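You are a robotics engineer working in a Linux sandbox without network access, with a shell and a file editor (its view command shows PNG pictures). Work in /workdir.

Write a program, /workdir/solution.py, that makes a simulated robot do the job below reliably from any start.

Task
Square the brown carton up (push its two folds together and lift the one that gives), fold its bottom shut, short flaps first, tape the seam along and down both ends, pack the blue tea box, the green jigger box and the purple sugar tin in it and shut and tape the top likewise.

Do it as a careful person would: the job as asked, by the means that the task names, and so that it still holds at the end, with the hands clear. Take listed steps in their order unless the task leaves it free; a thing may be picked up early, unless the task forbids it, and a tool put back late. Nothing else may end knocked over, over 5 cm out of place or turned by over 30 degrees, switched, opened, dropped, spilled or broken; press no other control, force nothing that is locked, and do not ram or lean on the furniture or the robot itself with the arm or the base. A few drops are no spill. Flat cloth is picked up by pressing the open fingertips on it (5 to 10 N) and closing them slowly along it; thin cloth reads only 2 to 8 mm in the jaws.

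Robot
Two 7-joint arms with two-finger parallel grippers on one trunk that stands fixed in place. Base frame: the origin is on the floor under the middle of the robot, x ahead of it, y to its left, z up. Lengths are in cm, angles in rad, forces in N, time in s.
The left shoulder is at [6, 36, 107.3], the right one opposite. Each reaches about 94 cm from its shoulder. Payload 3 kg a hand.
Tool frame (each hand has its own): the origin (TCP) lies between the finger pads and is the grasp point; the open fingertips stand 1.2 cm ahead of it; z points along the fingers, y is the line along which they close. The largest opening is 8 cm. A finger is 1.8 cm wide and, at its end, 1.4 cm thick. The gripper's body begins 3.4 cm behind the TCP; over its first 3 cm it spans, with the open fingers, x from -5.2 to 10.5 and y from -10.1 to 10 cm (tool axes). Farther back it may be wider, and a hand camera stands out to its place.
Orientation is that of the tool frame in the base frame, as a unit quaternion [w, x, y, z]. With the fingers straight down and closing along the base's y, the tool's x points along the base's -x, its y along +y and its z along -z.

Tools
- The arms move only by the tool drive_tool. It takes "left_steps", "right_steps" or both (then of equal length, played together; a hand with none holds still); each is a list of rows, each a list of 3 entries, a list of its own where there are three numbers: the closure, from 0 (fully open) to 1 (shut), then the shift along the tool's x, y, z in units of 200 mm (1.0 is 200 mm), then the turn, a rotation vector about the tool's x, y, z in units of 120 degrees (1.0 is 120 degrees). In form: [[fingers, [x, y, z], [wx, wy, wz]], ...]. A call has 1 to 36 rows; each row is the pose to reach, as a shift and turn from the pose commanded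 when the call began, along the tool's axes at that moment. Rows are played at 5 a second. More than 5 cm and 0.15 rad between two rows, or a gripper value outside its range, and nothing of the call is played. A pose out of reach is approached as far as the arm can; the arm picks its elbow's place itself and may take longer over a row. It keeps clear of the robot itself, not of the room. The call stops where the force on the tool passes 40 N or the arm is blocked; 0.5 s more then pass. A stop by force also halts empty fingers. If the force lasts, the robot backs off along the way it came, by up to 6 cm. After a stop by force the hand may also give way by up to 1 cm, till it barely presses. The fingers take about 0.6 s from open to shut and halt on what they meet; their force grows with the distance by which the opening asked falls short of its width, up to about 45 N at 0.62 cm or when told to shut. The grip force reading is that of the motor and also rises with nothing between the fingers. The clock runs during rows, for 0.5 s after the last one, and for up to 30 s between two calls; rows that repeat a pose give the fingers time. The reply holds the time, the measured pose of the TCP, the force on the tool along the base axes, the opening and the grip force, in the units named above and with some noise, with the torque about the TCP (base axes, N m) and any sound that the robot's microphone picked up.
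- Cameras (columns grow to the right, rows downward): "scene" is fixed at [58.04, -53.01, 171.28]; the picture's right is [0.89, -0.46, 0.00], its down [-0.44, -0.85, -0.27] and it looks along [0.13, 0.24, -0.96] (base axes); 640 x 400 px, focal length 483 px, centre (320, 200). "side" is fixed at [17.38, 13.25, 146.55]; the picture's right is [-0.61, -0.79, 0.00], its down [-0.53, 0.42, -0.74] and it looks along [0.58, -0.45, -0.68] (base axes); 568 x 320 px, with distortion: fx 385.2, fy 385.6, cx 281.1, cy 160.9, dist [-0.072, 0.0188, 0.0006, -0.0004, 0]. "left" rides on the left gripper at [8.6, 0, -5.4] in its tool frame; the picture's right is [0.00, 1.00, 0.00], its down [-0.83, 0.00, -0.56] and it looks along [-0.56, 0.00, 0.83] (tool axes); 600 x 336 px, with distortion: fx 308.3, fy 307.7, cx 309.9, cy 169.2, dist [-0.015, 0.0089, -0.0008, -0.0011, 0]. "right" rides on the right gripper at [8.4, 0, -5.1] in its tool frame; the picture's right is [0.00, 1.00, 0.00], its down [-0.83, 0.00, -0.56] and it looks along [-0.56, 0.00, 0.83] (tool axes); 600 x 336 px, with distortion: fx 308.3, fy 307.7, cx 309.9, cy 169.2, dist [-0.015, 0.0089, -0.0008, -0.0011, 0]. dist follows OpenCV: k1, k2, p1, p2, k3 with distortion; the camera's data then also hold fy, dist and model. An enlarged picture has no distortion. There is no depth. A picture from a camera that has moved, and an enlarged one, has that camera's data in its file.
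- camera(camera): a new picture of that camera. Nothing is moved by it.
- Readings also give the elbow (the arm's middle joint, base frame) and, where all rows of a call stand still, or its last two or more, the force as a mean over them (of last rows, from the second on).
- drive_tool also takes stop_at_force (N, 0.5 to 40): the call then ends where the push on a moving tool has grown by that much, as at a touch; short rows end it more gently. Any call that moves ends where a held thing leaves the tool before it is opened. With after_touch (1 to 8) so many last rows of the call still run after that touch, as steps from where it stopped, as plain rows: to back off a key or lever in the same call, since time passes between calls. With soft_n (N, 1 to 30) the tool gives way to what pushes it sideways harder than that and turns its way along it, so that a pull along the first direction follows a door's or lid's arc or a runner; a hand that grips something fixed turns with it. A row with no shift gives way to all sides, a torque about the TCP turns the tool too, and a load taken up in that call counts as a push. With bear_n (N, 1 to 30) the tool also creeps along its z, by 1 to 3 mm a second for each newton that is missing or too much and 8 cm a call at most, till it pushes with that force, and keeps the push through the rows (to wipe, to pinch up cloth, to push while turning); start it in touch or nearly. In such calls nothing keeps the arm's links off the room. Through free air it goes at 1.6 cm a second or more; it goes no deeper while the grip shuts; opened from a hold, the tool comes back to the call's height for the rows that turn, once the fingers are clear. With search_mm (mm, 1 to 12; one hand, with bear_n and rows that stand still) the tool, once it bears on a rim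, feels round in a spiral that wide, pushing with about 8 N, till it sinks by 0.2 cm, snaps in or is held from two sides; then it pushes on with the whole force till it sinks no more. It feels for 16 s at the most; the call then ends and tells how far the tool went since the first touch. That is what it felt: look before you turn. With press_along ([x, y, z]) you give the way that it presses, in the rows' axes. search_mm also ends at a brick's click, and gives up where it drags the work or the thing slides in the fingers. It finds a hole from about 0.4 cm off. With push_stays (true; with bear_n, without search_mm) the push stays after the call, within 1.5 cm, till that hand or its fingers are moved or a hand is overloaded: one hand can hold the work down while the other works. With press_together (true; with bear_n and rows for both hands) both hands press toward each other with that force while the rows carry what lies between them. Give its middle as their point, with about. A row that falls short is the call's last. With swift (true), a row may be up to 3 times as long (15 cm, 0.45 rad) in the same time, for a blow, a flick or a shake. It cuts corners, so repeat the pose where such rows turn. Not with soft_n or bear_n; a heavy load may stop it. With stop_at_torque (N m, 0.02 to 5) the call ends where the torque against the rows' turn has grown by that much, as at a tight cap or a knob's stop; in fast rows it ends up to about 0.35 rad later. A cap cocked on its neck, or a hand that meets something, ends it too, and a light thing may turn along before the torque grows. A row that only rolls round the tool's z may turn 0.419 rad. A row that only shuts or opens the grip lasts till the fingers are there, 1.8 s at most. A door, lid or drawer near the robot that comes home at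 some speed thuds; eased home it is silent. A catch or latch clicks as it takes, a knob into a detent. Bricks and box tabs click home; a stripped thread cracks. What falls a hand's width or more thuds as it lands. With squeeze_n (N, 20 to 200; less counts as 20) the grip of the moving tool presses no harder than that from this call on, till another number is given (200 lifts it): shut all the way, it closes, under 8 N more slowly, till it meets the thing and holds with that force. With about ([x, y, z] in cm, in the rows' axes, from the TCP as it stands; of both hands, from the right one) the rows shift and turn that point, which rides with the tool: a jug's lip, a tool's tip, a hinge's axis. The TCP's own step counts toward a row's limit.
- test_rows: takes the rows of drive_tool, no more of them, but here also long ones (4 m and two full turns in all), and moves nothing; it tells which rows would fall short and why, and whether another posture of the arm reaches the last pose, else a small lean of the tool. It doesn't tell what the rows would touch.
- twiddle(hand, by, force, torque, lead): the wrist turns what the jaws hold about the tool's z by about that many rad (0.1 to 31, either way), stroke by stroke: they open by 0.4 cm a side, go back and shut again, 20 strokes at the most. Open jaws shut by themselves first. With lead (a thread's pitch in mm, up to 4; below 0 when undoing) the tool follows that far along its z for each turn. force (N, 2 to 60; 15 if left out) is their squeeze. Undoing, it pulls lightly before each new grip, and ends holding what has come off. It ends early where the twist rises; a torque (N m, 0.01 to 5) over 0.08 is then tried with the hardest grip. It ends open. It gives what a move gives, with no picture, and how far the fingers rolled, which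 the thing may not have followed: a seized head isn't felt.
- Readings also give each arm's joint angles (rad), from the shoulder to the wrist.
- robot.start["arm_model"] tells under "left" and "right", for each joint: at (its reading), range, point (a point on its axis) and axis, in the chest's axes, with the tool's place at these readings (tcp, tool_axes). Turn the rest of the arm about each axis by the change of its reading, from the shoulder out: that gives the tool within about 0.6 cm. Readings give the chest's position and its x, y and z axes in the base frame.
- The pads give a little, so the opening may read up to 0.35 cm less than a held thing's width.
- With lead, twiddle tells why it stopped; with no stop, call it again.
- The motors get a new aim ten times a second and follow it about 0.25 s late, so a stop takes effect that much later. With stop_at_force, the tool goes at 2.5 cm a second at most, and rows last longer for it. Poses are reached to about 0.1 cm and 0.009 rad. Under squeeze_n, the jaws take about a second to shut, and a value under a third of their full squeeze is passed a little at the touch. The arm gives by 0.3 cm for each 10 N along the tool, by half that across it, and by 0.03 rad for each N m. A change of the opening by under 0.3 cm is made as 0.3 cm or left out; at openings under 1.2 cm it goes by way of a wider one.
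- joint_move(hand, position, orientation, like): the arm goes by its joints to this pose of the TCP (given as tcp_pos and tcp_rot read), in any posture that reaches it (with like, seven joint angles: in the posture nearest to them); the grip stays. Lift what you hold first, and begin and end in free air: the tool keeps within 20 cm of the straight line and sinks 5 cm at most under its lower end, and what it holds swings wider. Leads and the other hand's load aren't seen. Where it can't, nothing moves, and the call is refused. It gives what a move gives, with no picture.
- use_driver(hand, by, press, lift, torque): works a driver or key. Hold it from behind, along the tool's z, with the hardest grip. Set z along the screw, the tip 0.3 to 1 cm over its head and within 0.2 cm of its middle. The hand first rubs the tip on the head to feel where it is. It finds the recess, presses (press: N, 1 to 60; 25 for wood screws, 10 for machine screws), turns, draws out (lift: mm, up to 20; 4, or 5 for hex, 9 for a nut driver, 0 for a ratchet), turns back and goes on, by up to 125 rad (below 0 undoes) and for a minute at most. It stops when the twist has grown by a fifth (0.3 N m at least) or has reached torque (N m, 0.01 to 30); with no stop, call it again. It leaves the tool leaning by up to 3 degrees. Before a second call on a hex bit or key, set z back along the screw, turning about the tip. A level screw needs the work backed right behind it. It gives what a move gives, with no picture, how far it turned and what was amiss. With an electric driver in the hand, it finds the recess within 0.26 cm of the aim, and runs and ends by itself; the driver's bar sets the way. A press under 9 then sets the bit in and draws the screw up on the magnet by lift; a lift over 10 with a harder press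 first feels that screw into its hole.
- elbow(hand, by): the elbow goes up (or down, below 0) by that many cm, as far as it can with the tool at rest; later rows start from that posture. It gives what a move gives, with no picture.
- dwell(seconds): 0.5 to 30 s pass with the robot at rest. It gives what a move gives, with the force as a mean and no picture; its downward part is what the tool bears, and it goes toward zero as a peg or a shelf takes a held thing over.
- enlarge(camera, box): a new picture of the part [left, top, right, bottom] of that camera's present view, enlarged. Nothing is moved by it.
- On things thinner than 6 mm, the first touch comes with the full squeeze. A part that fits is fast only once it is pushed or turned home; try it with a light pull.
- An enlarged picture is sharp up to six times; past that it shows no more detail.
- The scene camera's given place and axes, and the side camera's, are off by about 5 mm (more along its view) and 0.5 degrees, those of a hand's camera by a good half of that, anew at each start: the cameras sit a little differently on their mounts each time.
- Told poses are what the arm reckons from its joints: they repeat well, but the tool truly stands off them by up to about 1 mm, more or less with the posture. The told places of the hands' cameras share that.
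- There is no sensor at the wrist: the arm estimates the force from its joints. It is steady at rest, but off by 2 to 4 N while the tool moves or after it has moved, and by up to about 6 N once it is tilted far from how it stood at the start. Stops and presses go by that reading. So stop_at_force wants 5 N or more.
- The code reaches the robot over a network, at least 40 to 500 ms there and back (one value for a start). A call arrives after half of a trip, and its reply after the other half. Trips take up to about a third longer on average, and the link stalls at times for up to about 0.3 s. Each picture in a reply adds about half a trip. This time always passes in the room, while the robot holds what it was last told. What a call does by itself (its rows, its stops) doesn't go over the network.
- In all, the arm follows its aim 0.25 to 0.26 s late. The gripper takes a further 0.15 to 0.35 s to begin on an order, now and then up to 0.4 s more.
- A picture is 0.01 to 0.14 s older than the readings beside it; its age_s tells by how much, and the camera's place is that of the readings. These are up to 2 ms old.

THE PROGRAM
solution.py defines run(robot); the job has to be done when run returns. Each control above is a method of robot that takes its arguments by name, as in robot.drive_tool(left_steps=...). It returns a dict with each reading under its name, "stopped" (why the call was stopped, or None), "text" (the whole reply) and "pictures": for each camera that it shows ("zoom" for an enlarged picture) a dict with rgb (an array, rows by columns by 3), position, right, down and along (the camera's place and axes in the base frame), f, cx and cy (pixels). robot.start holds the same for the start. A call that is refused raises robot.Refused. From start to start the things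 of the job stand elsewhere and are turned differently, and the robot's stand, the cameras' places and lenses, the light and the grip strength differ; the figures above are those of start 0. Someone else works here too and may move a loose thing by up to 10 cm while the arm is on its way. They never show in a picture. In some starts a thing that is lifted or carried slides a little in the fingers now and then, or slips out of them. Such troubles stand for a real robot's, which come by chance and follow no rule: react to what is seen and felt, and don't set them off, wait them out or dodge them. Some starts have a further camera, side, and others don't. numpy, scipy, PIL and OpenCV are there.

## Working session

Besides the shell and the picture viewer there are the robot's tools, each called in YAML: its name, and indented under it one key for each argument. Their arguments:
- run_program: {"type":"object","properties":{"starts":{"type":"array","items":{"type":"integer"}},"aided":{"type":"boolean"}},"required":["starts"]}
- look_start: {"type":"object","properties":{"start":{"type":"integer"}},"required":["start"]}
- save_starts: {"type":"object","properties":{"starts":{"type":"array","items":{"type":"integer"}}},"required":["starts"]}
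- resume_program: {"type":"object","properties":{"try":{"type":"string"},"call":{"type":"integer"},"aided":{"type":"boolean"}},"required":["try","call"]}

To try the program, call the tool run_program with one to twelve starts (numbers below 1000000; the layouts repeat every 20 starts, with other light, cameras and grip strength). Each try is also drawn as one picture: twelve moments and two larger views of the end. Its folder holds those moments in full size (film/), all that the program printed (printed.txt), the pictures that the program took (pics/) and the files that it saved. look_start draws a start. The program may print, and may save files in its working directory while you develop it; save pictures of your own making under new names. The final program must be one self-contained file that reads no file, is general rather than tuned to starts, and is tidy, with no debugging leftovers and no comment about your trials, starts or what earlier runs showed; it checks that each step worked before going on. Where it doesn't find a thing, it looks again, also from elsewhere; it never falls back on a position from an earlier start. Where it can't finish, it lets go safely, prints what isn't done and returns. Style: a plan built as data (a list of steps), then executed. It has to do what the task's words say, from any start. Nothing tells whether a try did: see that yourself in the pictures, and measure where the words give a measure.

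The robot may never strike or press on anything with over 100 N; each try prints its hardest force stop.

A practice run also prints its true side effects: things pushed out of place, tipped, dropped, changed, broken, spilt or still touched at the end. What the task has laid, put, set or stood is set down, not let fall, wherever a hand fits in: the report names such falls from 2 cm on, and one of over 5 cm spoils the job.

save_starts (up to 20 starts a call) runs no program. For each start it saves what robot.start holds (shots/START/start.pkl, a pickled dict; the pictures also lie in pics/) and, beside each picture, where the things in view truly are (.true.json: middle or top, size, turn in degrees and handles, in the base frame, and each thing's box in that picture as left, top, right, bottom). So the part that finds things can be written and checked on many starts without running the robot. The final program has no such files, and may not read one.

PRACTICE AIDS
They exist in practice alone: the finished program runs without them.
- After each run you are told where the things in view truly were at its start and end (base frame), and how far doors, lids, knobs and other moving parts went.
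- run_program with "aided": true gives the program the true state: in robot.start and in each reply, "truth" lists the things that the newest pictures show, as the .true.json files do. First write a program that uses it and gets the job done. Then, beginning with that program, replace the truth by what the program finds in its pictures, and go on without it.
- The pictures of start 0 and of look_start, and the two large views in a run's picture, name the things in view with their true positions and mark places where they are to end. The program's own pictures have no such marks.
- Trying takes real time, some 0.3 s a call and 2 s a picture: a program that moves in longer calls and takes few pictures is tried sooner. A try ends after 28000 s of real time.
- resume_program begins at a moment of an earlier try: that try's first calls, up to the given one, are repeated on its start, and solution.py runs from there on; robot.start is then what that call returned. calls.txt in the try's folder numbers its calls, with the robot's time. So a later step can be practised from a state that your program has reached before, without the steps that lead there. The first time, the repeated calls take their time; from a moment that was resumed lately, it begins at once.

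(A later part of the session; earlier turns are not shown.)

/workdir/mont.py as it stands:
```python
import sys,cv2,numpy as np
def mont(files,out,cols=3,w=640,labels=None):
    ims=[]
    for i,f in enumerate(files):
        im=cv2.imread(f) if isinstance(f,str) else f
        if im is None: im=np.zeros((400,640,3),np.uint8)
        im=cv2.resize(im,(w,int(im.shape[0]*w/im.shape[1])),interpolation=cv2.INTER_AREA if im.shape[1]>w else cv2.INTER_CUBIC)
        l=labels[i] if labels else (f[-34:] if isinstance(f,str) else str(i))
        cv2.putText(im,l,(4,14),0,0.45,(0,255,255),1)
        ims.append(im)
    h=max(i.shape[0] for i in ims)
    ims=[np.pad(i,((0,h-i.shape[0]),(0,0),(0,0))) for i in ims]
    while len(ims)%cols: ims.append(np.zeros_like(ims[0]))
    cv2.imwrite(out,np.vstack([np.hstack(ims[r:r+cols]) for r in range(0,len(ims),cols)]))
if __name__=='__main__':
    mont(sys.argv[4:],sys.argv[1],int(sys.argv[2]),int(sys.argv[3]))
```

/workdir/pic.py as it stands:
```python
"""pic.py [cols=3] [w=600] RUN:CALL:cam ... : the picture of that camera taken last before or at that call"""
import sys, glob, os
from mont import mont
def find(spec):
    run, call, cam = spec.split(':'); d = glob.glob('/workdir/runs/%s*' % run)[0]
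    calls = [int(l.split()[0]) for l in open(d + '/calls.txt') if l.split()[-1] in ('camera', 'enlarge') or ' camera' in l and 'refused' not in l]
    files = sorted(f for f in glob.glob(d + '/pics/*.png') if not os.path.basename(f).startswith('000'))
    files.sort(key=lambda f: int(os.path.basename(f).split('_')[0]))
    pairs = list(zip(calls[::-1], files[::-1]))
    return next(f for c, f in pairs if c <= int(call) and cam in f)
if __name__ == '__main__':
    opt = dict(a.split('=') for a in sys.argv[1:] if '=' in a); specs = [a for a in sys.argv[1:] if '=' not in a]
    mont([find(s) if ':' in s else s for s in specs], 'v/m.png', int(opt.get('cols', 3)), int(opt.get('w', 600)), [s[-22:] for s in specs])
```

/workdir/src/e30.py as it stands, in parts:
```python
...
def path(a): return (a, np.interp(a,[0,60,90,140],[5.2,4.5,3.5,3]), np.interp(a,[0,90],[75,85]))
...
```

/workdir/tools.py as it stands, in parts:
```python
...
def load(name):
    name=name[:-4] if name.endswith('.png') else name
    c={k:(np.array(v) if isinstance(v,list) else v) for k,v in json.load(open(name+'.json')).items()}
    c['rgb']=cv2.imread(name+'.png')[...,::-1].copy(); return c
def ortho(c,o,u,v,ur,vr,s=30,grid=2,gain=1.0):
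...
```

View /workdir/v/m.png

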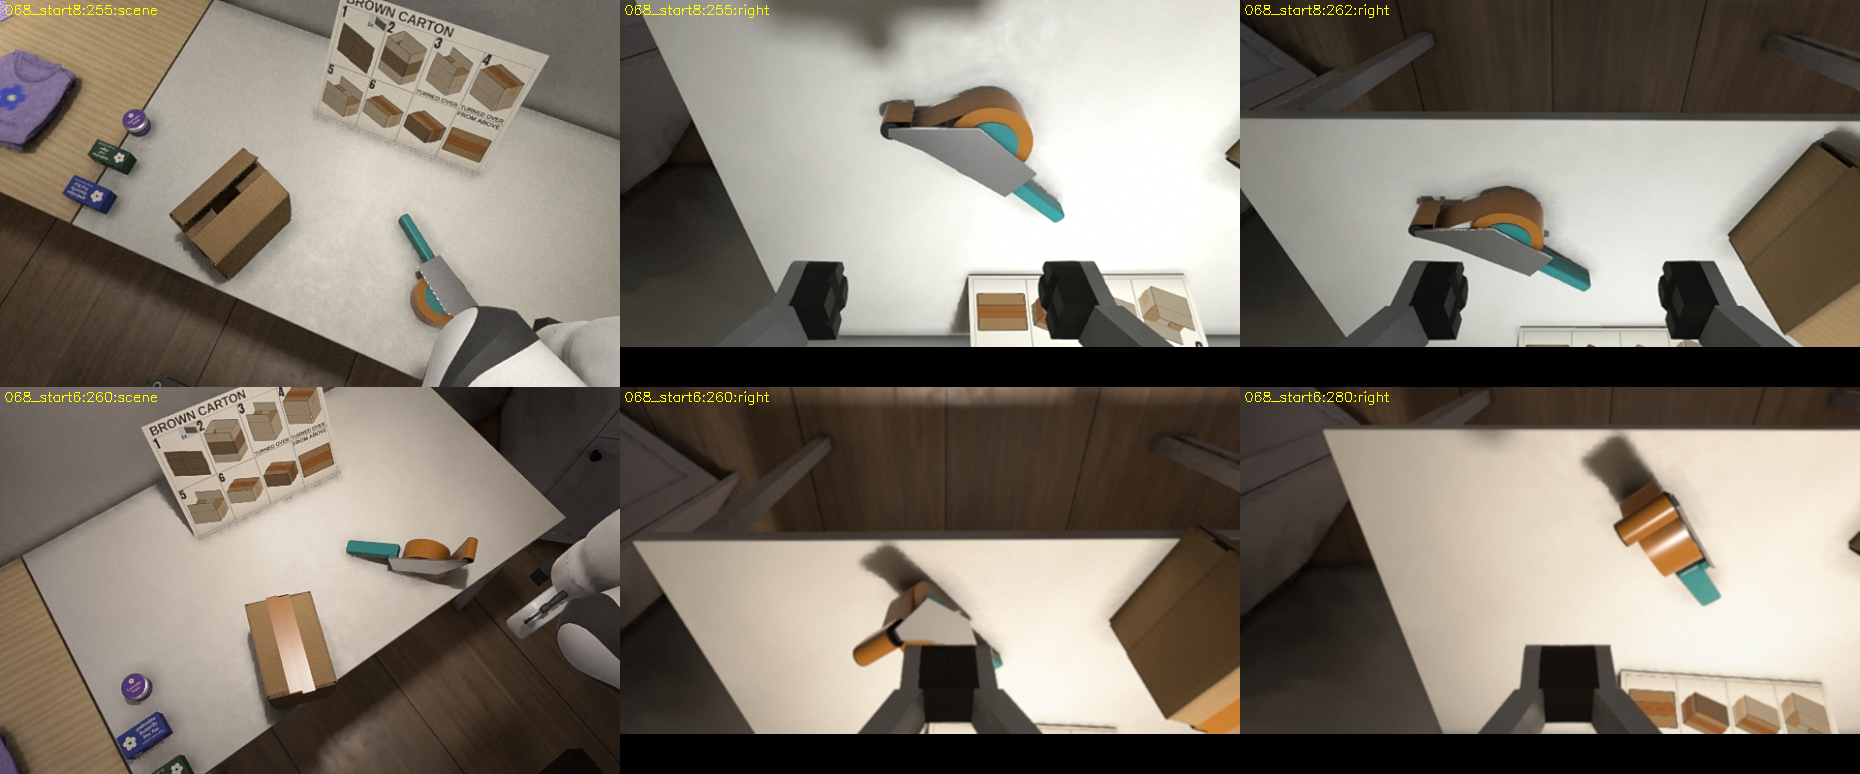

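```bash
cd /workdir && grep -n "def ortho" -A22 tools.py; cat > /tmp/g1.py <<'E'
import sys; sys.path.insert(0,'/workdir')
from tools import *
from pic import find
import numpy as np, math
H=lambda a: np.array([math.cos(math.radians(a)),math.sin(math.radians(a)),0])
ims=[]
for spec,(x,y,yaw) in (('068_start8:255:right',(71.6,-51.7,-130)),('068_start8:273:right',(72.3,-52,-131))):
    ims.append(ortho(load(find(spec)),np.array([x,y,79.45]),H(yaw),H(yaw-90),(-17,17),(-8,8),s=26,grid=1))
for spec,(x,y,yaw) in (('068_start6:260:scene',(70.9,-45.7,-142)),):
    ims.append(ortho(load(find(spec)),np.array([x,y,74])+H(yaw-90)*2.7,H(yaw),Z,(-17,17),(-2,14),s=26,grid=1))
cv2.imwrite('v/m.png',np.vstack(ims))
E
python3 /tmp/g1.py; python3 - <<'E'
import json,glob
for r in ('068_start6','068_start8'):
    f=sorted(glob.glob('/workdir/runs/%s/*'%r)); print([x.split('/')[-1] for x in f])
E
grep -h -A12 "tape gun" shots/*/pics/*scene.true.json | head -40
```

```text
8:def ortho(c,o,u,v,ur,vr,s=30,grid=2,gain=1.0):
9-    U,V=np.meshgrid(np.arange(ur[0],ur[1],1/s),np.arange(vr[1],vr[0],-1/s))
10-    P=o+U.reshape(-1,1)*u+V.reshape(-1,1)*v
11-    uv=project(c,P).reshape(*U.shape,2).astype(np.float32)
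12-    im=cv2.remap(c['rgb'],uv[...,0]-.5,uv[...,1]-.5,cv2.INTER_CUBIC)[...,::-1]
13-    im=np.clip(im*float(gain),0,255).astype(np.uint8).copy(); ov=im.copy()
14-    if grid:
15-        for a in np.arange(math.ceil(ur[0]/grid)*grid,ur[1],grid):
16-            x=int(round((a-ur[0])*s)); cv2.line(ov,(x,0),(x,9999),(255,255,0),1); cv2.putText(im,'%g'%a,(x+1,im.shape[0]-3),0,.4,(0,0,255));cv2.putText(ov,'%g'%a,(x+1,im.shape[0]-3),0,.4,(0,0,255))
17-        for a in np.arange(math.ceil(vr[0]/grid)*grid,vr[1],grid):
18-            y=int(round((vr[1]-a)*s)); cv2.line(ov,(0,y),(9999,y),(255,255,0),1); cv2.putText(im,'%g'%a,(1,y-2),0,.4,(0,0,255));cv2.putText(ov,'%g'%a,(1,y-2),0,.4,(0,0,255))
19-    return cv2.addWeighted(im,.7,ov,.3,0)
20-def lastrun(k=0): return sorted(glob.glob('/workdir/runs/*'),key=lambda d:int(os.path.basename(d).split('_')[0]))[-1-k]
21-import pickle
22-S0=pickle.load(open('/workdir/shots/4/start.pkl','rb'))
23-ARM={h:Arm(S0['arm_model'][h],np.array(S0['chest position'])) for h in HANDS}
24-def follow(h,poses,q=None,show=True):
25-    A=ARM[h]; q=A.q0.copy() if q is None else q; p0,R0,_,_=A.fk(q)
26-    for p1,R1 in poses:
27-        w=rv(R0.T@R1); k=max(1,math.ceil(np.linalg.norm(p1-p0)/4),math.ceil(np.linalg.norm(w)/.13)); worst=0; mm=9
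28-        for j in range(1,k+1):
29-            q,e=A.ik(p0+(p1-p0)*j/k,R0@Rot.from_rotvec(w*j/k).as_matrix(),q,n=20,centre=.05); worst=max(worst,e); mm=min(mm,np.minimum(q-A.lo,A.hi-q).min())
30-        if show: print(np.round(p1,1),'err %.2f margin %.2f'%(worst,mm),np.round(q,2),'wrist',np.round(A.fk(q)[2][4],0))
['calls.txt', 'film', 'film.png', 'log.txt', 'pics', 'printed.txt', 'sight.txt', 'solution.py', 'states.txt']
['calls.txt', 'film', 'film.png', 'log.txt', 'pics', 'printed.txt', 'sight.txt', 'solution.py', 'states.txt']
{"time_s": 0.0, "things": [{"name": "brown carton", "centre": [68.4, -25.7, 74.2], "size": [19.0, 10.1, 0.4], "yaw": 47.0, "tilt": 0, "foot_top_z": [74.0, 74.3]}, {"name": "blue tea box", "centre": [66.3, -1.5, 76.1], "size": [9.5, 5.0, 4.2], "yaw": 49.0, "tilt": 0, "foot_top_z": [74.0, 78.2], "box": [236, 197, 287, 257]}, {"name": "brown carton inside", "top": [71.7, -28.7, 80.8], "size": [17.8, 11.8], "yaw": 47.0}, {"name": "green jigger box", "centre": [72.6, 16.7, 76.1], "size": [9.0, 4.4, 4.2], "yaw": -67.0, "tilt": 0, "foot_top_z": [74.0, 78.2], "box": [154, 152, 208, 186]}, {"name": "purple sugar tin", "centre": [83.6, 6.4, 76.0], "size": [5.6, 5.6, 4.0], "yaw": -66.0, "tilt": 0, "foot_top_z": [74.0, 78.0], "box": [235, 114, 266, 148]}, {"name": "brown carton left wall", "centre": [66.4, -27.9, 74.8], "moves": "turns", "axis": [0.74, -0.68, 0.0], "pivot": [70.8, -23.1, 74.8], "now": 2.0, "shut_open": [90.0, 0.0], "box": [359, 225, 440, 312]}, {"name": "brown carton left bottom flap", "centre": [72.3, -33.3, 74.8], "handles": [[75.5, -33.5, 74.9]], "moves": "turns", "axis": [0.68, 0.74, 0.03], "pivot": [69.8, -31.1, 74.8], "now": 0.0, "shut_open": [90.0, 0.0], "box": [402, 209, 469, 283]}, {"name": "brown carton left top flap", "centre":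 [60.5, -22.5, 74.8], "handles": [[58.7, -20.8, 74.8]], "moves": "turns", "axis": [-0.68, -0.74, -0.03], "pivot": [62.9, -24.8, 74.8], "now": 0.0, "shut_open": [90.0, 0.0], "box": [329, 252, 396, 329]}, {"name": "brown carton front bottom flap", "centre": [74.6, -31.4, 74.2], "handles": [[74.3, -35.3, 74.2]], "moves": "turns", "axis": [-0.68, -0.74, 0.0], "pivot": [72.1, -29.1, 74.2], "now": 0.0, "shut_open": [90.0, 0.0], "box": [403, 206, 470, 265]}, {"name": "brown carton front top flap", "centre": [62.2, -20.0, 74.2], "handles": [[60.4, -18.4, 74.2]], "moves": "turns", "axis": [0.68, 0.74, 0.0], "pivot": [64.7, -22.3, 74.2], "now": 0.0, "shut_open": [90.0, 0.0], "box": [312, 246, 365, 331]}, {"name": "teal tape gun", "centre": [75.0, -60.1, 76.9], "size": [30.7, 12.5, 5.8], "yaw": 10.0, "tilt": 0, "foot_top_z": [74.0, 79.8], "handles": [[66.1, -63.5, 76.9]], "box": [546, 189, 627, 286]}, {"name": "brown carton back top flap", "centre": [71.0, -10.5, 75.0], "handles": [[69.2, -8.8, 75.0]], "moves": "turns", "axis": [-0.68, -0.74, 0.0], "pivot": [73.5, -12.7, 75.0], "now": 0.0, "shut_open": [90.0, 0.0], "box": [276, 169, 356, 268]}, {"name": "brown carton right top flap", "centre": [73.3, -8.5, 74.4], "handles": [[71.5, -6.8, 74.4]], "moves": "turns", "axis": [0.68, 0.74, 0.03], "pivot": [75.8, -10.7, 74.4], "now": -0.0, "shut_open": [90.0, 0.0]}, {"name": "brown carton back wall", "centre": [77.2, -16.1, 75.0], "moves": "turns", "axis": [0.74, -0.68, 0.0], "pivot": [83.6, -9.1, 74.8], "now": 178.0, "shut_open": [90.0, 0.0], "box": [305, 141, 404, 252]}, {"name": "brown carton back bottom flap", "centre": [83.4, -21.8, 75.0], "handles": [[87.3, -21.2, 75.0]], "moves": "turns", "axis": [0.68, 0.74, 0.0], "pivot": [80.9, -19.6, 75.0], "now": 0.0, "shut_open": [90.0, 0.0],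 "box": [351, 127, 431, 222]}]}
--
{"time_s": 0.0, "things": [{"name": "brown carton", "centre": [76.9, -24.0, 74.2], "size": [19.0, 10.1, 0.4], "yaw": -84.0, "tilt": 0, "foot_top_z": [74.0, 74.3]}, {"name": "blue tea box", "centre": [70.4, 6.1, 76.1], "size": [9.5, 5.0, 4.2], "yaw": -34.0, "tilt": 0, "foot_top_z": [74.0, 78.2], "box": [234, 248, 259, 290]}, {"name": "brown carton inside", "top": [72.5, -24.4, 80.8], "size": [17.8, 11.8], "yaw": -84.0}, {"name": "green jigger box", "centre": [67.0, -6.3, 76.1], "size": [9.0, 4.4, 4.2], "yaw": -176.0, "tilt": 0, "foot_top_z": [74.0, 78.2], "box": [276, 229, 314, 269]}, {"name": "purple sugar tin", "centre": [81.1, 4.3, 76.0], "size": [5.6, 5.6, 4.0], "yaw": -90.0, "tilt": 0, "foot_top_z": [74.0, 78.0], "box": [214, 218, 240, 242]}, {"name": "brown carton back bottom flap", "centre": [69.8, -37.7, 75.0], "handles": [[67.6, -41.0, 75.0]], "moves": "turns", "axis": [0.1, -1.0, 0.0], "pivot": [73.1, -37.4, 75.0], "now": 0.0, "shut_open": [90.0, 0.0], "box": [351, 137, 417, 200]}, {"name": "brown carton right bottom flap", "centre": [70.5, -40.7, 74.4], "handles": [[67.8, -38.9, 74.3]], "moves": "turns", "axis": [-0.1, 0.99, -0.03], "pivot": [73.8, -40.4, 74.4], "now": -0.0, "shut_open": [90.0, 0.0]}, {"name": "brown carton front bottom flap", "centre": [68.6, -24.8, 74.2], "handles": [[65.8, -22.0, 74.2]], "moves": "turns", "axis": [-0.1, 1.0, 0.0], "pivot": [71.9, -24.5, 74.2], "now": 0.0, "shut_open": [90.0, 0.0], "box": [315, 183, 382, 234]}, {"name": "brown carton left bottom flap", "centre": [68.7, -21.8, 74.8], "handles": [[66.4, -24.1, 74.9]], "moves": "turns", "axis": [0.1, -0.99, 0.03], "pivot": [72.0, -21.5, 74.8], "now": 0.0, "shut_open": [90.0, 0.0], "box": [313, 183, 366, 233]}, {"name": "brown carton back wall",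 "centre": [78.2, -36.9, 75.0], "moves": "turns", "axis": [-1.0, -0.1, 0.0], "pivot": [79.1, -46.4, 74.8], "now": 178.0, "shut_open": [90.0, 0.0], "box": [323, 110, 401, 183]}, {"name": "brown carton left wall", "centre": [76.6, -21.0, 74.8], "moves": "turns", "axis": [-1.0, -0.1, 0.0], "pivot": [77.2, -27.5, 74.8], "now": 2.0, "shut_open": [90.0, 0.0], "box": [287, 157, 348, 216]}, {"name": "brown carton back top flap", "centre": [86.5, -36.1, 75.0], "handles": [[89.0, -35.9, 75.0]], "moves": "turns", "axis": [-0.1, 1.0, 0.0], "pivot": [83.2, -36.5, 75.0], "now": 0.0, "shut_open": [90.0, 0.0], "box": [307, 95, 372, 155]}, {"name": "brown carton front top flap", "centre": [85.3, -23.2, 74.2], "handles": [[87.7, -23.0, 74.2]], "moves": "turns", "axis": [0.1, -1.0, 0.0], "pivot": [81.9, -23.5, 74.2], "now": 0.0, "shut_open": [90.0, 0.0], "box": [271, 139, 323, 177]}, {"name": "brown carton left top flap", "centre": [84.6, -20.2, 74.8], "handles": [[87.0, -20.0, 74.8]], "moves": "turns", "axis": [-0.1, 0.99, -0.03], "pivot": [81.3, -20.6, 74.8], "now": 0.0, "shut_open": [90.0, 0.0], "box": [272, 141, 323, 189]}, {"name": "teal tape gun", "centre": [75.0, -65.1, 76.9], "size": [30.7, 12.5, 5.8], "yaw": 10.0, "tilt": 0, "foot_top_z": [74.0, 79.8], "handles": [[66.1, -68.5, 76.9]], "box": [415, 38, 494, 118]}]}
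--
{"time_s": 0.0, "things": [{"name": "brown carton", "centre": [78.0, -22.6, 74.2], "size": [19.0, 10.1, 0.4], "yaw": -117.0, "tilt": 0, "foot_top_z": [74.0, 74.3]}, {"name": "blue tea box", "centre": [64.0, 3.1, 76.1], "size": [9.5, 5.0, 4.2], "yaw": -93.0, "tilt": 0, "foot_top_z": [74.0, 78.2], "box": [220, 252, 271, 283]}, {"name": "brown carton inside", "top": [74.0, -20.6, 80.8], "size": [17.8, 11.8], "yaw": -117.0}, {"name": "green jigger box", "centre": [76.9, 7.6, 76.1], "size": [9.0, 4.4, 4.2], "yaw": -71.0, "tilt": 0, "foot_top_z": [74.0, 78.2], "box": [190, 190, 242, 231]}, {"name": "purple sugar tin", "centre": [87.8, 2.7, 76.0], "size": [5.6, 5.6, 4.0], "yaw": -83.0, "tilt": 0, "foot_top_z": [74.0, 78.0], "box": [217, 142, 246, 172]}, {"name": "brown carton right bottom flap", "centre": [63.7, -33.3, 74.4], "handles": [[62.4, -30.4, 74.3]], "moves": "turns", "axis": [0.45, 0.89, -0.03], "pivot": [66.7, -34.8, 74.4], "now": -0.0, "shut_open": [90.0, 0.0]}, {"name": "brown carton back bottom flap", "centre": [64.7, -30.5, 75.0], "handles": [[61.1, -32.1, 75.0]], "moves": "turns", "axis": [-0.45, -0.89, 0.0], "pivot": [67.7, -31.9, 75.0], "now": 0.0, "shut_open": [90.0, 0.0], "box": [358, 210, 451, 264]}, {"name": "brown carton right wall", "centre": [70.9, -36.9, 74.4], "moves": "turns", "axis": [-0.89, 0.45, 0.0], "pivot": [73.8, -31.1, 74.3], "now": 2.0, "shut_open": [90.0, 0.0]}, {"name": "brown carton back wall", "centre": [72.2, -34.2, 75.0], "moves": "turns", "axis": [-0.89, 0.45, 0.0], "pivot": [68.0, -42.7, 74.8], "now": 178.0, "shut_open": [90.0, 0.0], "box": [365, 164, 465, 235]}, {"name": "brown carton front bottom flap", "centre": [70.5, -18.8, 74.2], "handles": [[69.7, -15.0, 74.2]], "moves": "turns", "axis": [0.45, 0.89, 0.0], "pivot": [73.5, -20.3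, 74.2], "now": 0.0, "shut_open": [90.0, 0.0], "box": [299, 209, 383, 247]}, {"name": "brown carton back top flap", "centre": [79.7, -38.0, 75.0], "handles": [[81.9, -39.1, 75.0]], "moves": "turns", "axis": [0.45, 0.89, 0.0], "pivot": [76.8, -36.5, 75.0], "now": 0.0, "shut_open": [90.0, 0.0], "box": [380, 136, 470, 188]}, {"name": "brown carton left bottom flap", "centre": [72.2, -16.3, 74.8], "handles": [[69.1, -17.1, 74.9]], "moves": "turns", "axis": [-0.45, -0.89, 0.03], "pivot": [75.2, -17.8, 74.8], "now": 0.0, "shut_open": [90.0, 0.0], "box": [300, 191, 364, 236]}, {"name": "brown carton left wall", "centre": [79.4, -19.9, 74.8], "moves": "turns", "axis": [-0.89, 0.45, 0.0], "pivot": [76.5, -25.7, 74.8], "now": 2.0, "shut_open": [90.0, 0.0], "box": [307, 149, 377, 207]}, {"name": "teal tape gun", "centre": [75.0, -60.1, 76.9], "size": [30.7, 12.5, 5.8], "yaw": 10.0, "tilt": 0, "foot_top_z": [74.0, 79.8], "handles": [[66.1, -63.5, 76.9]], "box": [494, 86, 580, 231]}, {"name": "brown carton front top flap", "centre": [85.5, -26.3, 74.2], "handles": [[87.7, -27.4, 74.2]], "moves": "turns", "axis": [-0.45, -0.89, 0.0], "pivot": [82.6, -24.8, 74.2], "now": 0.0, "shut_open": [90.0, 0.0], "box": [330, 121, 387, 164]}, {"name": "brown carton left top flap", "centre": [86.5, -23.5, 74.8], "handles": [[88.7, -24.6, 74.8]], "moves": "turns", "axis": [0.45, 0.89, -0.03], "pivot": [83.6, -22.0, 74.8], "now": 0.0, "shut_open": [90.0, 0.0], "box": [321, 122, 384, 165]}]}
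--
{"time_s": 0.0, "things": [{"name": "brown carton", "centre": [72.1, -28.5, 74.2], "size": [19.0, 10.1, 0.4], "yaw": -100.0, "tilt": 0, "foot_top_z": [74.0, 74.3]}, {"name": "blue tea box", "centre": [65.9, -5.7, 76.1], "size": [9.5, 5.0, 4.2], "yaw": 112.0, "tilt": 0, "foot_top_z": [74.0, 78.2], "box": [222, 297, 280, 366]}, {"name": "brown carton inside", "top": [67.7, -27.7, 80.8], "size": [17.8, 11.8], "yaw": -100.0}, {"name": "green jigger box", "centre": [86.4, -13.2, 76.1], "size": [9.0, 4.4, 4.2], "yaw": -57.0, "tilt": 0, "foot_top_z": [74.0, 78.2], "box": [198, 189, 242, 247]}, {"name": "purple sugar tin", "centre": [80.1, -0.3, 76.0], "size": [5.6, 5.6, 4.0], "yaw": 7.0, "tilt": 0, "foot_top_z": [74.0, 78.0], "box": [160, 267, 197, 304]}, {"name": "brown carton back bottom flap", "centre": [61.6, -39.8, 75.0], "handles": [[58.6, -42.4, 75.0]], "moves": "turns", "axis": [-0.17, -0.98, 0.0], "pivot": [64.9, -40.4, 75.0], "now": 0.0, "shut_open": [90.0, 0.0], "box": [367, 198, 453, 272]}, {"name": "brown carton back wall", "centre": [69.8, -41.3, 75.0], "moves": "turns", "axis": [-0.98, 0.17, 0.0], "pivot": [68.2, -50.6, 74.8], "now": 178.0, "shut_open": [90.0, 0.0], "box": [337, 156, 452, 243]}, {"name": "brown carton front bottom flap", "centre": [63.8, -27.0, 74.2], "handles": [[61.9, -23.6, 74.2]], "moves": "turns", "axis": [0.17, 0.98, 0.0], "pivot": [67.1, -27.6, 74.2], "now": 0.0, "shut_open": [90.0, 0.0], "box": [305, 243, 411, 308]}, {"name": "brown carton left bottom flap", "centre": [64.7, -24.1, 74.8], "handles": [[61.9, -25.7, 74.9]], "moves": "turns", "axis": [-0.17, -0.98, 0.03], "pivot": [68.0, -24.7, 74.8], "now": 0.0, "shut_open": [90.0, 0.0], "box": [302, 241, 382, 306]}, {"name": "brown carton left wall", "centre": [72.6, -25.5, 74.8], "moves":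 "turns", "axis": [-0.98, 0.17, 0.0], "pivot": [71.5, -31.9, 74.8], "now": 2.0, "shut_open": [90.0, 0.0], "box": [277, 200, 364, 275]}, {"name": "brown carton back top flap", "centre": [78.1, -42.7, 75.0], "handles": [[80.5, -43.2, 75.0]], "moves": "turns", "axis": [0.17, 0.98, 0.0], "pivot": [74.8, -42.2, 75.0], "now": 0.0, "shut_open": [90.0, 0.0], "box": [322, 132, 421, 197]}, {"name": "brown carton front top flap", "centre": [80.3, -29.9, 74.2], "handles": [[82.8, -30.4, 74.2]], "moves": "turns", "axis": [-0.17, -0.98, 0.0], "pivot": [77.1, -29.4, 74.2], "now": 0.0, "shut_open": [90.0, 0.0], "box": [262, 172, 338, 228]}, {"name": "brown carton left top flap", "centre": [80.5, -26.9, 74.8], "handles": [[82.9, -27.3, 74.8]], "moves": "turns", "axis": [0.17, 0.98, -0.03], "pivot": [77.2, -26.3, 74.8], "now": 0.0, "shut_open": [90.0, 0.0], "box": [263, 173, 337, 230]}, {"name": "teal tape gun", "centre": [75.0, -65.1, 76.9], "size": [30.7, 12.5, 5.8], "yaw": 10.0, "tilt": 0, "foot_top_z": [74.0, 79.8], "handles": [[66.1, -68.5, 76.9]], "box": [418, 44, 500, 135]}]}
--
{"time_s": 0.0, "things": [{"name": "brown carton", "centre": [75.7, -28.8, 74.2], "size": [19.0, 10.1, 0.4], "yaw": -120.0, "tilt": 0, "foot_top_z": [74.0, 74.3]}, {"name": "blue tea box", "centre": [60.3, -14.8, 76.1], "size": [9.5, 5.0, 4.2], "yaw": -72.0, "tilt": 0, "foot_top_z": [74.0, 78.2], "box": [258, 216, 310, 258]}, {"name": "brown carton inside", "top": [71.8, -26.6, 80.8], "size": [17.8, 11.8], "yaw": -120.0}, {"name": "green jigger box", "centre": [61.2, 5.9, 76.1], "size": [9.0, 4.4, 4.2], "yaw": 152.0, "tilt": 0, "foot_top_z": [74.0, 78.2], "box": [187, 158, 236, 198]}, {"name": "purple sugar tin", "centre": [71.8, 0.6, 76.0], "size": [5.6, 5.6, 4.0], "yaw": -59.0, "tilt": 0, "foot_top_z": [74.0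, 78.0], "box": [248, 141, 275, 171]}, {"name": "brown carton right bottom flap", "centre": [60.8, -38.8, 74.4], "handles": [[59.7, -35.8, 74.3]], "moves": "turns", "axis": [0.49, 0.87, -0.03], "pivot": [63.7, -40.4, 74.4], "now": -0.0, "shut_open": [90.0, 0.0]}, {"name": "brown carton back bottom flap", "centre": [61.9, -36.0, 75.0], "handles": [[58.3, -37.4, 75.0]], "moves": "turns", "axis": [-0.49, -0.87, 0.0], "pivot": [64.8, -37.6, 75.0], "now": 0.0, "shut_open": [90.0, 0.0], "box": [338, 246, 396, 321]}, {"name": "brown carton right wall", "centre": [67.7, -42.8, 74.4], "moves": "turns", "axis": [-0.87, 0.49, 0.0], "pivot": [71.0, -37.1, 74.3], "now": 2.0, "shut_open": [90.0, 0.0]}, {"name": "brown carton back wall", "centre": [69.2, -40.1, 75.0], "moves": "turns", "axis": [-0.87, 0.49, 0.0], "pivot": [64.5, -48.4, 74.8], "now": 178.0, "shut_open": [90.0, 0.0], "box": [366, 226, 453, 322]}, {"name": "brown carton right top flap", "centre": [74.7, -46.7, 74.4], "handles": [[76.9, -47.9, 74.4]], "moves": "turns", "axis": [-0.49, -0.87, 0.03], "pivot": [71.8, -45.1, 74.4], "now": -0.0, "shut_open": [90.0, 0.0]}, {"name": "brown carton front bottom flap", "centre": [68.4, -24.7, 74.2], "handles": [[67.7, -20.8, 74.2]], "moves": "turns", "axis": [0.49, 0.87, 0.0], "pivot": [71.2, -26.3, 74.2], "now": 0.0, "shut_open": [90.0, 0.0], "box": [314, 205, 366, 283]}, {"name": "brown carton back top flap", "centre": [76.5, -44.3, 75.0], "handles": [[78.7, -45.5, 75.0]], "moves": "turns", "axis": [0.49, 0.87, 0.0], "pivot": [73.6, -42.6, 75.0], "now": 0.0, "shut_open": [90.0, 0.0], "box": [411, 216, 481, 308]}, {"name": "brown carton left bottom flap", "centre": [70.2, -22.3, 74.8], "handles": [[67.0, -22.8, 74.9]], "moves": "turns", "axis": [-0.49, -0.87, 0.03], "pivot": [73.1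, -23.9, 74.8], "now": 0.0, "shut_open": [90.0, 0.0], "box": [315, 193, 367, 255]}, {"name": "brown carton left wall", "centre": [77.1, -26.2, 74.8], "moves": "turns", "axis": [-0.87, 0.49, 0.0], "pivot": [73.9, -31.9, 74.8], "now": 2.0, "shut_open": [90.0, 0.0], "box": [342, 176, 408, 244]}, {"name": "teal tape gun", "centre": [75.0, -65.1, 76.9], "size": [30.7, 12.5, 5.8], "yaw": 10.0, "tilt": 0, "foot_top_z": [74.0, 79.8], "handles": [[66.1, -68.4, 76.9]], "box": [503, 267, 593, 400]}, {"name": "brown carton front top flap", "centre": [82.9, -33.0, 74.2], "handles": [[85.1, -34.2, 74.2]], "moves": "turns", "axis": [-0.49, -0.87, 0.0], "pivot": [80.1, -31.3, 74.2], "now": 0.0, "shut_open": [90.0, 0.0], "box": [409, 166, 437, 227]}]}
--
{"time_s": 0.0, "things": [{"name": "brown carton", "centre": [69.0, -30.0, 74.2], "size": [19.0, 10.1, 0.4], "yaw": -67.0, "tilt": 0, "foot_top_z": [74.0, 74.3]}, {"name": "blue tea box", "centre": [68.3, 6.9, 76.1], "size": [9.5, 5.0, 4.2], "yaw": -61.0, "tilt": 0, "foot_top_z": [74.0, 78.2], "box": [172, 162, 223, 196]}, {"name": "brown carton inside", "top": [64.9, -31.8, 80.8], "size": [17.8, 11.8], "yaw": -67.0}, {"name": "green jigger box", "centre": [66.3, -5.2, 76.1], "size": [9.0, 4.4, 4.2], "yaw": 23.0, "tilt": 0, "foot_top_z": [74.0, 78.2], "box": [234, 180, 260, 226]}, {"name": "purple sugar tin", "centre": [79.6, -5.4, 76.0], "size": [5.6, 5.6, 4.0], "yaw": -138.0, "tilt": 0, "foot_top_z": [74.0, 78.0], "box": [253, 132, 280, 161]}, {"name": "brown carton back bottom flap", "centre": [66.4, -45.3, 75.0], "handles": [[65.3, -49.1, 75.0]], "moves": "turns", "axis": [0.39, -0.92, 0.0], "pivot": [69.5, -44.0, 75.0], "now": 0.0, "shut_open": [90.0, 0.0], "box": [380, 237, 470, 277]}, {"name": "brown carton front bottom flap", "centre":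 [61.3, -33.3, 74.2], "handles": [[57.8, -31.5, 74.2]], "moves": "turns", "axis": [-0.39, 0.92, 0.0], "pivot": [64.4, -32.0, 74.2], "now": 0.0, "shut_open": [90.0, 0.0], "box": [324, 246, 395, 283]}, {"name": "brown carton left bottom flap", "centre": [60.5, -30.4, 74.8], "handles": [[59.0, -33.3, 74.9]], "moves": "turns", "axis": [0.39, -0.92, 0.03], "pivot": [63.5, -29.1, 74.8], "now": 0.0, "shut_open": [90.0, 0.0], "box": [320, 244, 381, 281]}, {"name": "brown carton back wall", "centre": [74.1, -42.0, 75.0], "moves": "turns", "axis": [-0.92, -0.39, 0.0], "pivot": [77.9, -50.7, 74.8], "now": 178.0, "shut_open": [90.0, 0.0], "box": [372, 190, 466, 247]}, {"name": "brown carton left wall", "centre": [67.8, -27.3, 74.8], "moves": "turns", "axis": [-0.92, -0.39, 0.0], "pivot": [70.4, -33.2, 74.8], "now": 2.0, "shut_open": [90.0, 0.0], "box": [314, 202, 378, 252]}, {"name": "brown carton back top flap", "centre": [81.8, -38.7, 75.0], "handles": [[84.1, -37.7, 75.0]], "moves": "turns", "axis": [-0.39, 0.92, 0.0], "pivot": [78.8, -40.0, 75.0], "now": 0.0, "shut_open": [90.0, 0.0], "box": [370, 162, 457, 200]}, {"name": "teal tape gun", "centre": [75.0, -65.1, 76.9], "size": [30.7, 12.5, 5.8], "yaw": 10.0, "tilt": 0, "foot_top_z": [74.0, 79.8], "handles": [[66.1, -68.4, 76.9]], "box": [494, 174, 565, 320]}]}
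--
{"time_s": 0.0, "things": [{"name": "blue tea box", "centre": [64.1, 7.8, 76.1], "size": [9.5, 5.0, 4.2], "yaw": 117.0, "tilt": 0, "foot_top_z": [74.0, 78.2], "box": [356, 104, 394, 147]}, {"name": "brown carton inside", "top": [71.9, -13.8, 80.8], "size": [17.8, 11.8], "yaw": -140.0}, {"name": "green jigger box", "centre": [76.0, 5.7, 76.1], "size": [9.0, 4.4, 4.2], "yaw": 40.0, "tilt": 0, "foot_top_z": [74.0, 78.2], "box": [369, 152, 409, 183]}, {"name": "purple sugar tin", "centre": [89.5, 7.0, 76.0], "size": [5.6, 5.6, 4.0], "yaw": -50.0, "tilt": 0, "foot_top_z": [74.0, 78.0], "box": [406, 200, 431, 223]}, {"name": "brown carton right wall", "centre": [62.6, -27.5, 74.4], "moves": "turns", "axis": [-0.65, 0.76, 0.0], "pivot": [67.6, -23.3, 74.3], "now": 2.0, "shut_open": [90.0, 0.0]}, {"name": "brown carton back wall", "centre": [64.9, -25.6, 75.0], "moves": "turns", "axis": [-0.65, 0.76, 0.0], "pivot": [57.7, -31.7, 74.8], "now": 178.0, "shut_open": [90.0, 0.0], "box": [222, 154, 304, 217]}, {"name": "brown carton right top flap", "centre": [67.8, -33.6, 74.4], "handles": [[69.4, -35.5, 74.4]], "moves": "turns", "axis": [-0.76, -0.65, 0.03], "pivot": [65.6, -31.1, 74.4], "now": -0.0, "shut_open": [90.0, 0.0]}, {"name": "brown carton right bottom flap", "centre": [57.4, -21.4, 74.4], "handles": [[57.4, -18.2, 74.3]], "moves": "turns", "axis": [0.76, 0.65, -0.03], "pivot": [59.6, -24.0, 74.4], "now": -0.0, "shut_open": [90.0, 0.0]}, {"name": "brown carton back top flap", "centre": [70.3, -32.0, 75.0], "handles": [[71.9, -33.8, 75.0]], "moves": "turns", "axis": [0.76, 0.65, 0.0], "pivot": [68.2, -29.4, 75.0], "now": 0.0, "shut_open": [90.0, 0.0], "box": [213, 189, 288, 240]}, {"name": "brown carton back bottom flap", "centre": [59.5, -19.2, 75.0], "handles": [[55.5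, -19.3, 75.0]], "moves": "turns", "axis": [-0.76, -0.65, 0.0], "pivot": [61.6, -21.7, 75.0], "now": 0.0, "shut_open": [90.0, 0.0], "box": [240, 132, 313, 180]}, {"name": "brown carton front top flap", "centre": [80.2, -23.5, 74.2], "handles": [[81.8, -25.4, 74.2]], "moves": "turns", "axis": [-0.76, -0.65, 0.0], "pivot": [78.1, -21.0, 74.2], "now": 0.0, "shut_open": [90.0, 0.0], "box": [278, 217, 324, 259]}, {"name": "brown carton front bottom flap", "centre": [69.4, -10.8, 74.2], "handles": [[70.1, -6.9, 74.2]], "moves": "turns", "axis": [0.76, 0.65, 0.0], "pivot": [71.5, -13.3, 74.2], "now": 0.0, "shut_open": [90.0, 0.0], "box": [303, 159, 358, 182]}, {"name": "brown carton left wall", "centre": [77.1, -15.2, 74.8], "moves": "turns", "axis": [-0.65, 0.76, 0.0], "pivot": [72.1, -19.4, 74.8], "now": 2.0, "shut_open": [90.0, 0.0], "box": [290, 183, 349, 235]}, {"name": "brown carton left top flap", "centre": [82.3, -21.3, 74.8], "handles": [[83.9, -23.2, 74.8]], "moves": "turns", "axis": [0.76, 0.65, -0.03], "pivot": [80.1, -18.8, 74.8], "now": 0.0, "shut_open": [90.0, 0.0], "box": [281, 216, 334, 258]}, {"name": "brown carton left bottom flap", "centre": [71.9, -9.1, 74.8], "handles": [[68.7, -8.6, 74.9]], "moves": "turns", "axis": [-0.76, -0.65, 0.03], "pivot": [74.1, -11.6, 74.8], "now": 0.0, "shut_open": [90.0, 0.0], "box": [305, 160, 358, 201]}, {"name": "teal tape gun", "centre": [75.0, -60.1, 76.9], "size": [30.7, 12.5, 5.8], "yaw": 10.0, "tilt": 0, "foot_top_z": [74.0, 79.8], "handles": [[66.1, -63.5, 76.9]], "box": [112, 234, 192, 347]}]}
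--
{"time_s": 0.0, "things": [{"name": "brown carton", "centre": [78.0, -22.6, 74.2], "size": [19.0, 10.1, 0.4], "yaw": -117.0, "tilt": 0, "foot_top_z": [74.0, 74.3]}, {"name": "blue tea box", "centre": [64.0, 3.1, 76.1], "size": [9.5, 5.0, 4.2], "yaw": -93.0, "tilt": 0, "foot_top_z": [74.0, 78.2], "box": [246, 322, 305, 376]}, {"name": "brown carton inside", "top": [74.0, -20.6, 80.8], "size": [17.8, 11.8], "yaw": -117.0}, {"name": "green jigger box", "centre": [76.9, 7.6, 76.1], "size": [9.0, 4.4, 4.2], "yaw": -71.0, "tilt": 0, "foot_top_z": [74.0, 78.2], "box": [192, 279, 243, 333]}, {"name": "purple sugar tin", "centre": [87.8, 2.7, 76.0], "size": [5.6, 5.6, 4.0], "yaw": -83.0, "tilt": 0, "foot_top_z": [74.0, 78.0], "box": [191, 229, 224, 261]}, {"name": "brown carton back bottom flap", "centre": [64.7, -30.5, 75.0], "handles": [[61.1, -32.1, 75.0]], "moves": "turns", "axis": [-0.45, -0.89, 0.0], "pivot": [67.7, -31.9, 75.0], "now": 0.0, "shut_open": [90.0, 0.0], "box": [365, 215, 463, 264]}, {"name": "brown carton back wall", "centre": [72.2, -34.2, 75.0], "moves": "turns", "axis": [-0.89, 0.45, 0.0], "pivot": [68.0, -42.7, 74.8], "now": 178.0, "shut_open": [90.0, 0.0], "box": [352, 167, 457, 232]}, {"name": "brown carton right wall", "centre": [70.9, -36.9, 74.4], "moves": "turns", "axis": [-0.89, 0.45, 0.0], "pivot": [73.8, -31.1, 74.3], "now": 2.0, "shut_open": [90.0, 0.0]}, {"name": "brown carton back top flap", "centre": [79.7, -38.0, 75.0], "handles": [[81.9, -39.1, 75.0]], "moves": "turns", "axis": [0.45, 0.89, 0.0], "pivot": [76.8, -36.5, 75.0], "now": 0.0, "shut_open": [90.0, 0.0], "box": [348, 138, 442, 182]}, {"name": "brown carton front bottom flap", "centre": [70.5, -18.8, 74.2], "handles": [[69.7, -15.0, 74.2]], "moves": "turns", "axis": [0.45, 0.89, 0.0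], "pivot": [73.5, -20.3, 74.2], "now": 0.0, "shut_open": [90.0, 0.0], "box": [305, 232, 398, 276]}, {"name": "brown carton left bottom flap", "centre": [72.2, -16.3, 74.8], "handles": [[69.1, -17.1, 74.9]], "moves": "turns", "axis": [-0.45, -0.89, 0.03], "pivot": [75.2, -17.8, 74.8], "now": 0.0, "shut_open": [90.0, 0.0], "box": [300, 230, 368, 274]}, {"name": "brown carton left wall", "centre": [79.4, -19.9, 74.8], "moves": "turns", "axis": [-0.89, 0.45, 0.0], "pivot": [76.5, -25.7, 74.8], "now": 2.0, "shut_open": [90.0, 0.0], "box": [290, 185, 362, 242]}, {"name": "teal tape gun", "centre": [75.0, -60.1, 76.9], "size": [30.7, 12.5, 5.8], "yaw": 10.0, "tilt": 0, "foot_top_z": [74.0, 79.8], "handles": [[66.1, -63.5, 76.9]], "box": [448, 44, 545, 144]}, {"name": "brown carton front top flap", "centre": [85.5, -26.3, 74.2], "handles": [[87.7, -27.4, 74.2]], "moves": "turns", "axis": [-0.45, -0.89, 0.0], "pivot": [82.6, -24.8, 74.2], "now": 0.0, "shut_open": [90.0, 0.0], "box": [287, 154, 354, 183]}, {"name": "brown carton left top flap", "centre": [86.5, -23.5, 74.8], "handles": [[88.7, -24.6, 74.8]], "moves": "turns", "axis": [0.45, 0.89, -0.03], "pivot": [83.6, -22.0, 74.8], "now": 0.0, "shut_open": [90.0, 0.0], "box": [287, 155, 352, 196]}]}
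--
{"time_s": 0.0, "things": [{"name": "brown carton", "centre": [76.7, -31.5, 74.2], "size": [19.0, 10.1, 0.4], "yaw": -109.0, "tilt": 0, "foot_top_z": [74.0, 74.3]}, {"name": "blue tea box", "centre": [60.1, 6.9, 76.1], "size": [9.5, 5.0, 4.2], "yaw": 59.0, "tilt": 0, "foot_top_z": [74.0, 78.2], "box": [142, 206, 190, 259]}, {"name": "brown carton inside", "top": [72.5, -30.0, 80.8], "size": [17.8, 11.8], "yaw": -109.0}, {"name": "green jigger box", "centre": [87.5, 4.1, 76.1], "size": [9.0, 4.4, 4.2], "yaw": -60.0, "tilt": 0, "foot_top_z": [74.0, 78.2], "box": [214, 117, 257, 147]}, {"name": "purple sugar tin", "centre": [73.9, -13.9, 76.0], "size": [5.6, 5.6, 4.0], "yaw": 5.0, "tilt": 0, "foot_top_z": [74.0, 78.0], "box": [268, 197, 295, 227]}, {"name": "brown carton back bottom flap", "centre": [64.5, -41.0, 75.0], "handles": [[61.2, -43.0, 75.0]], "moves": "turns", "axis": [-0.33, -0.94, 0.0], "pivot": [67.7, -42.1, 75.0], "now": 0.0, "shut_open": [90.0, 0.0], "box": [340, 262, 429, 348]}, {"name": "brown carton right bottom flap", "centre": [63.9, -43.9, 74.4], "handles": [[62.3, -41.2, 74.3]], "moves": "turns", "axis": [0.33, 0.94, -0.03], "pivot": [67.0, -45.0, 74.4], "now": -0.0, "shut_open": [90.0, 0.0]}, {"name": "brown carton right wall", "centre": [71.5, -46.6, 74.4], "moves": "turns", "axis": [-0.94, 0.33, 0.0], "pivot": [73.6, -40.4, 74.3], "now": 2.0, "shut_open": [90.0, 0.0]}, {"name": "brown carton back wall", "centre": [72.5, -43.7, 75.0], "moves": "turns", "axis": [-0.94, 0.33, 0.0], "pivot": [69.3, -52.7, 74.8], "now": 178.0, "shut_open": [90.0, 0.0], "box": [358, 227, 461, 324]}, {"name": "brown carton front bottom flap", "centre": [68.8, -28.7, 74.2], "handles": [[67.5, -25.0, 74.2]], "moves": "turns", "axis": [0.33, 0.94, 0.0], "pivot": [71.9, -29.8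, 74.2], "now": 0.0, "shut_open": [90.0, 0.0], "box": [294, 244, 359, 303]}, {"name": "brown carton left bottom flap", "centre": [70.2, -26.0, 74.8], "handles": [[67.1, -27.1, 74.9]], "moves": "turns", "axis": [-0.33, -0.94, 0.03], "pivot": [73.3, -27.1, 74.8], "now": 0.0, "shut_open": [90.0, 0.0], "box": [295, 222, 359, 282]}, {"name": "brown carton back top flap", "centre": [80.4, -46.5, 75.0], "handles": [[82.7, -47.3, 75.0]], "moves": "turns", "axis": [0.33, 0.94, 0.0], "pivot": [77.2, -45.4, 75.0], "now": 0.0, "shut_open": [90.0, 0.0], "box": [391, 207, 478, 285]}, {"name": "brown carton left wall", "centre": [77.7, -28.6, 74.8], "moves": "turns", "axis": [-0.94, 0.33, 0.0], "pivot": [75.6, -34.7, 74.8], "now": 2.0, "shut_open": [90.0, 0.0], "box": [315, 191, 388, 259]}, {"name": "teal tape gun", "centre": [75.0, -65.1, 76.9], "size": [30.7, 12.5, 5.8], "yaw": 10.0, "tilt": 0, "foot_top_z": [74.0, 79.8], "handles": [[66.1, -68.4, 76.9]], "box": [482, 232, 558, 385]}]}
```

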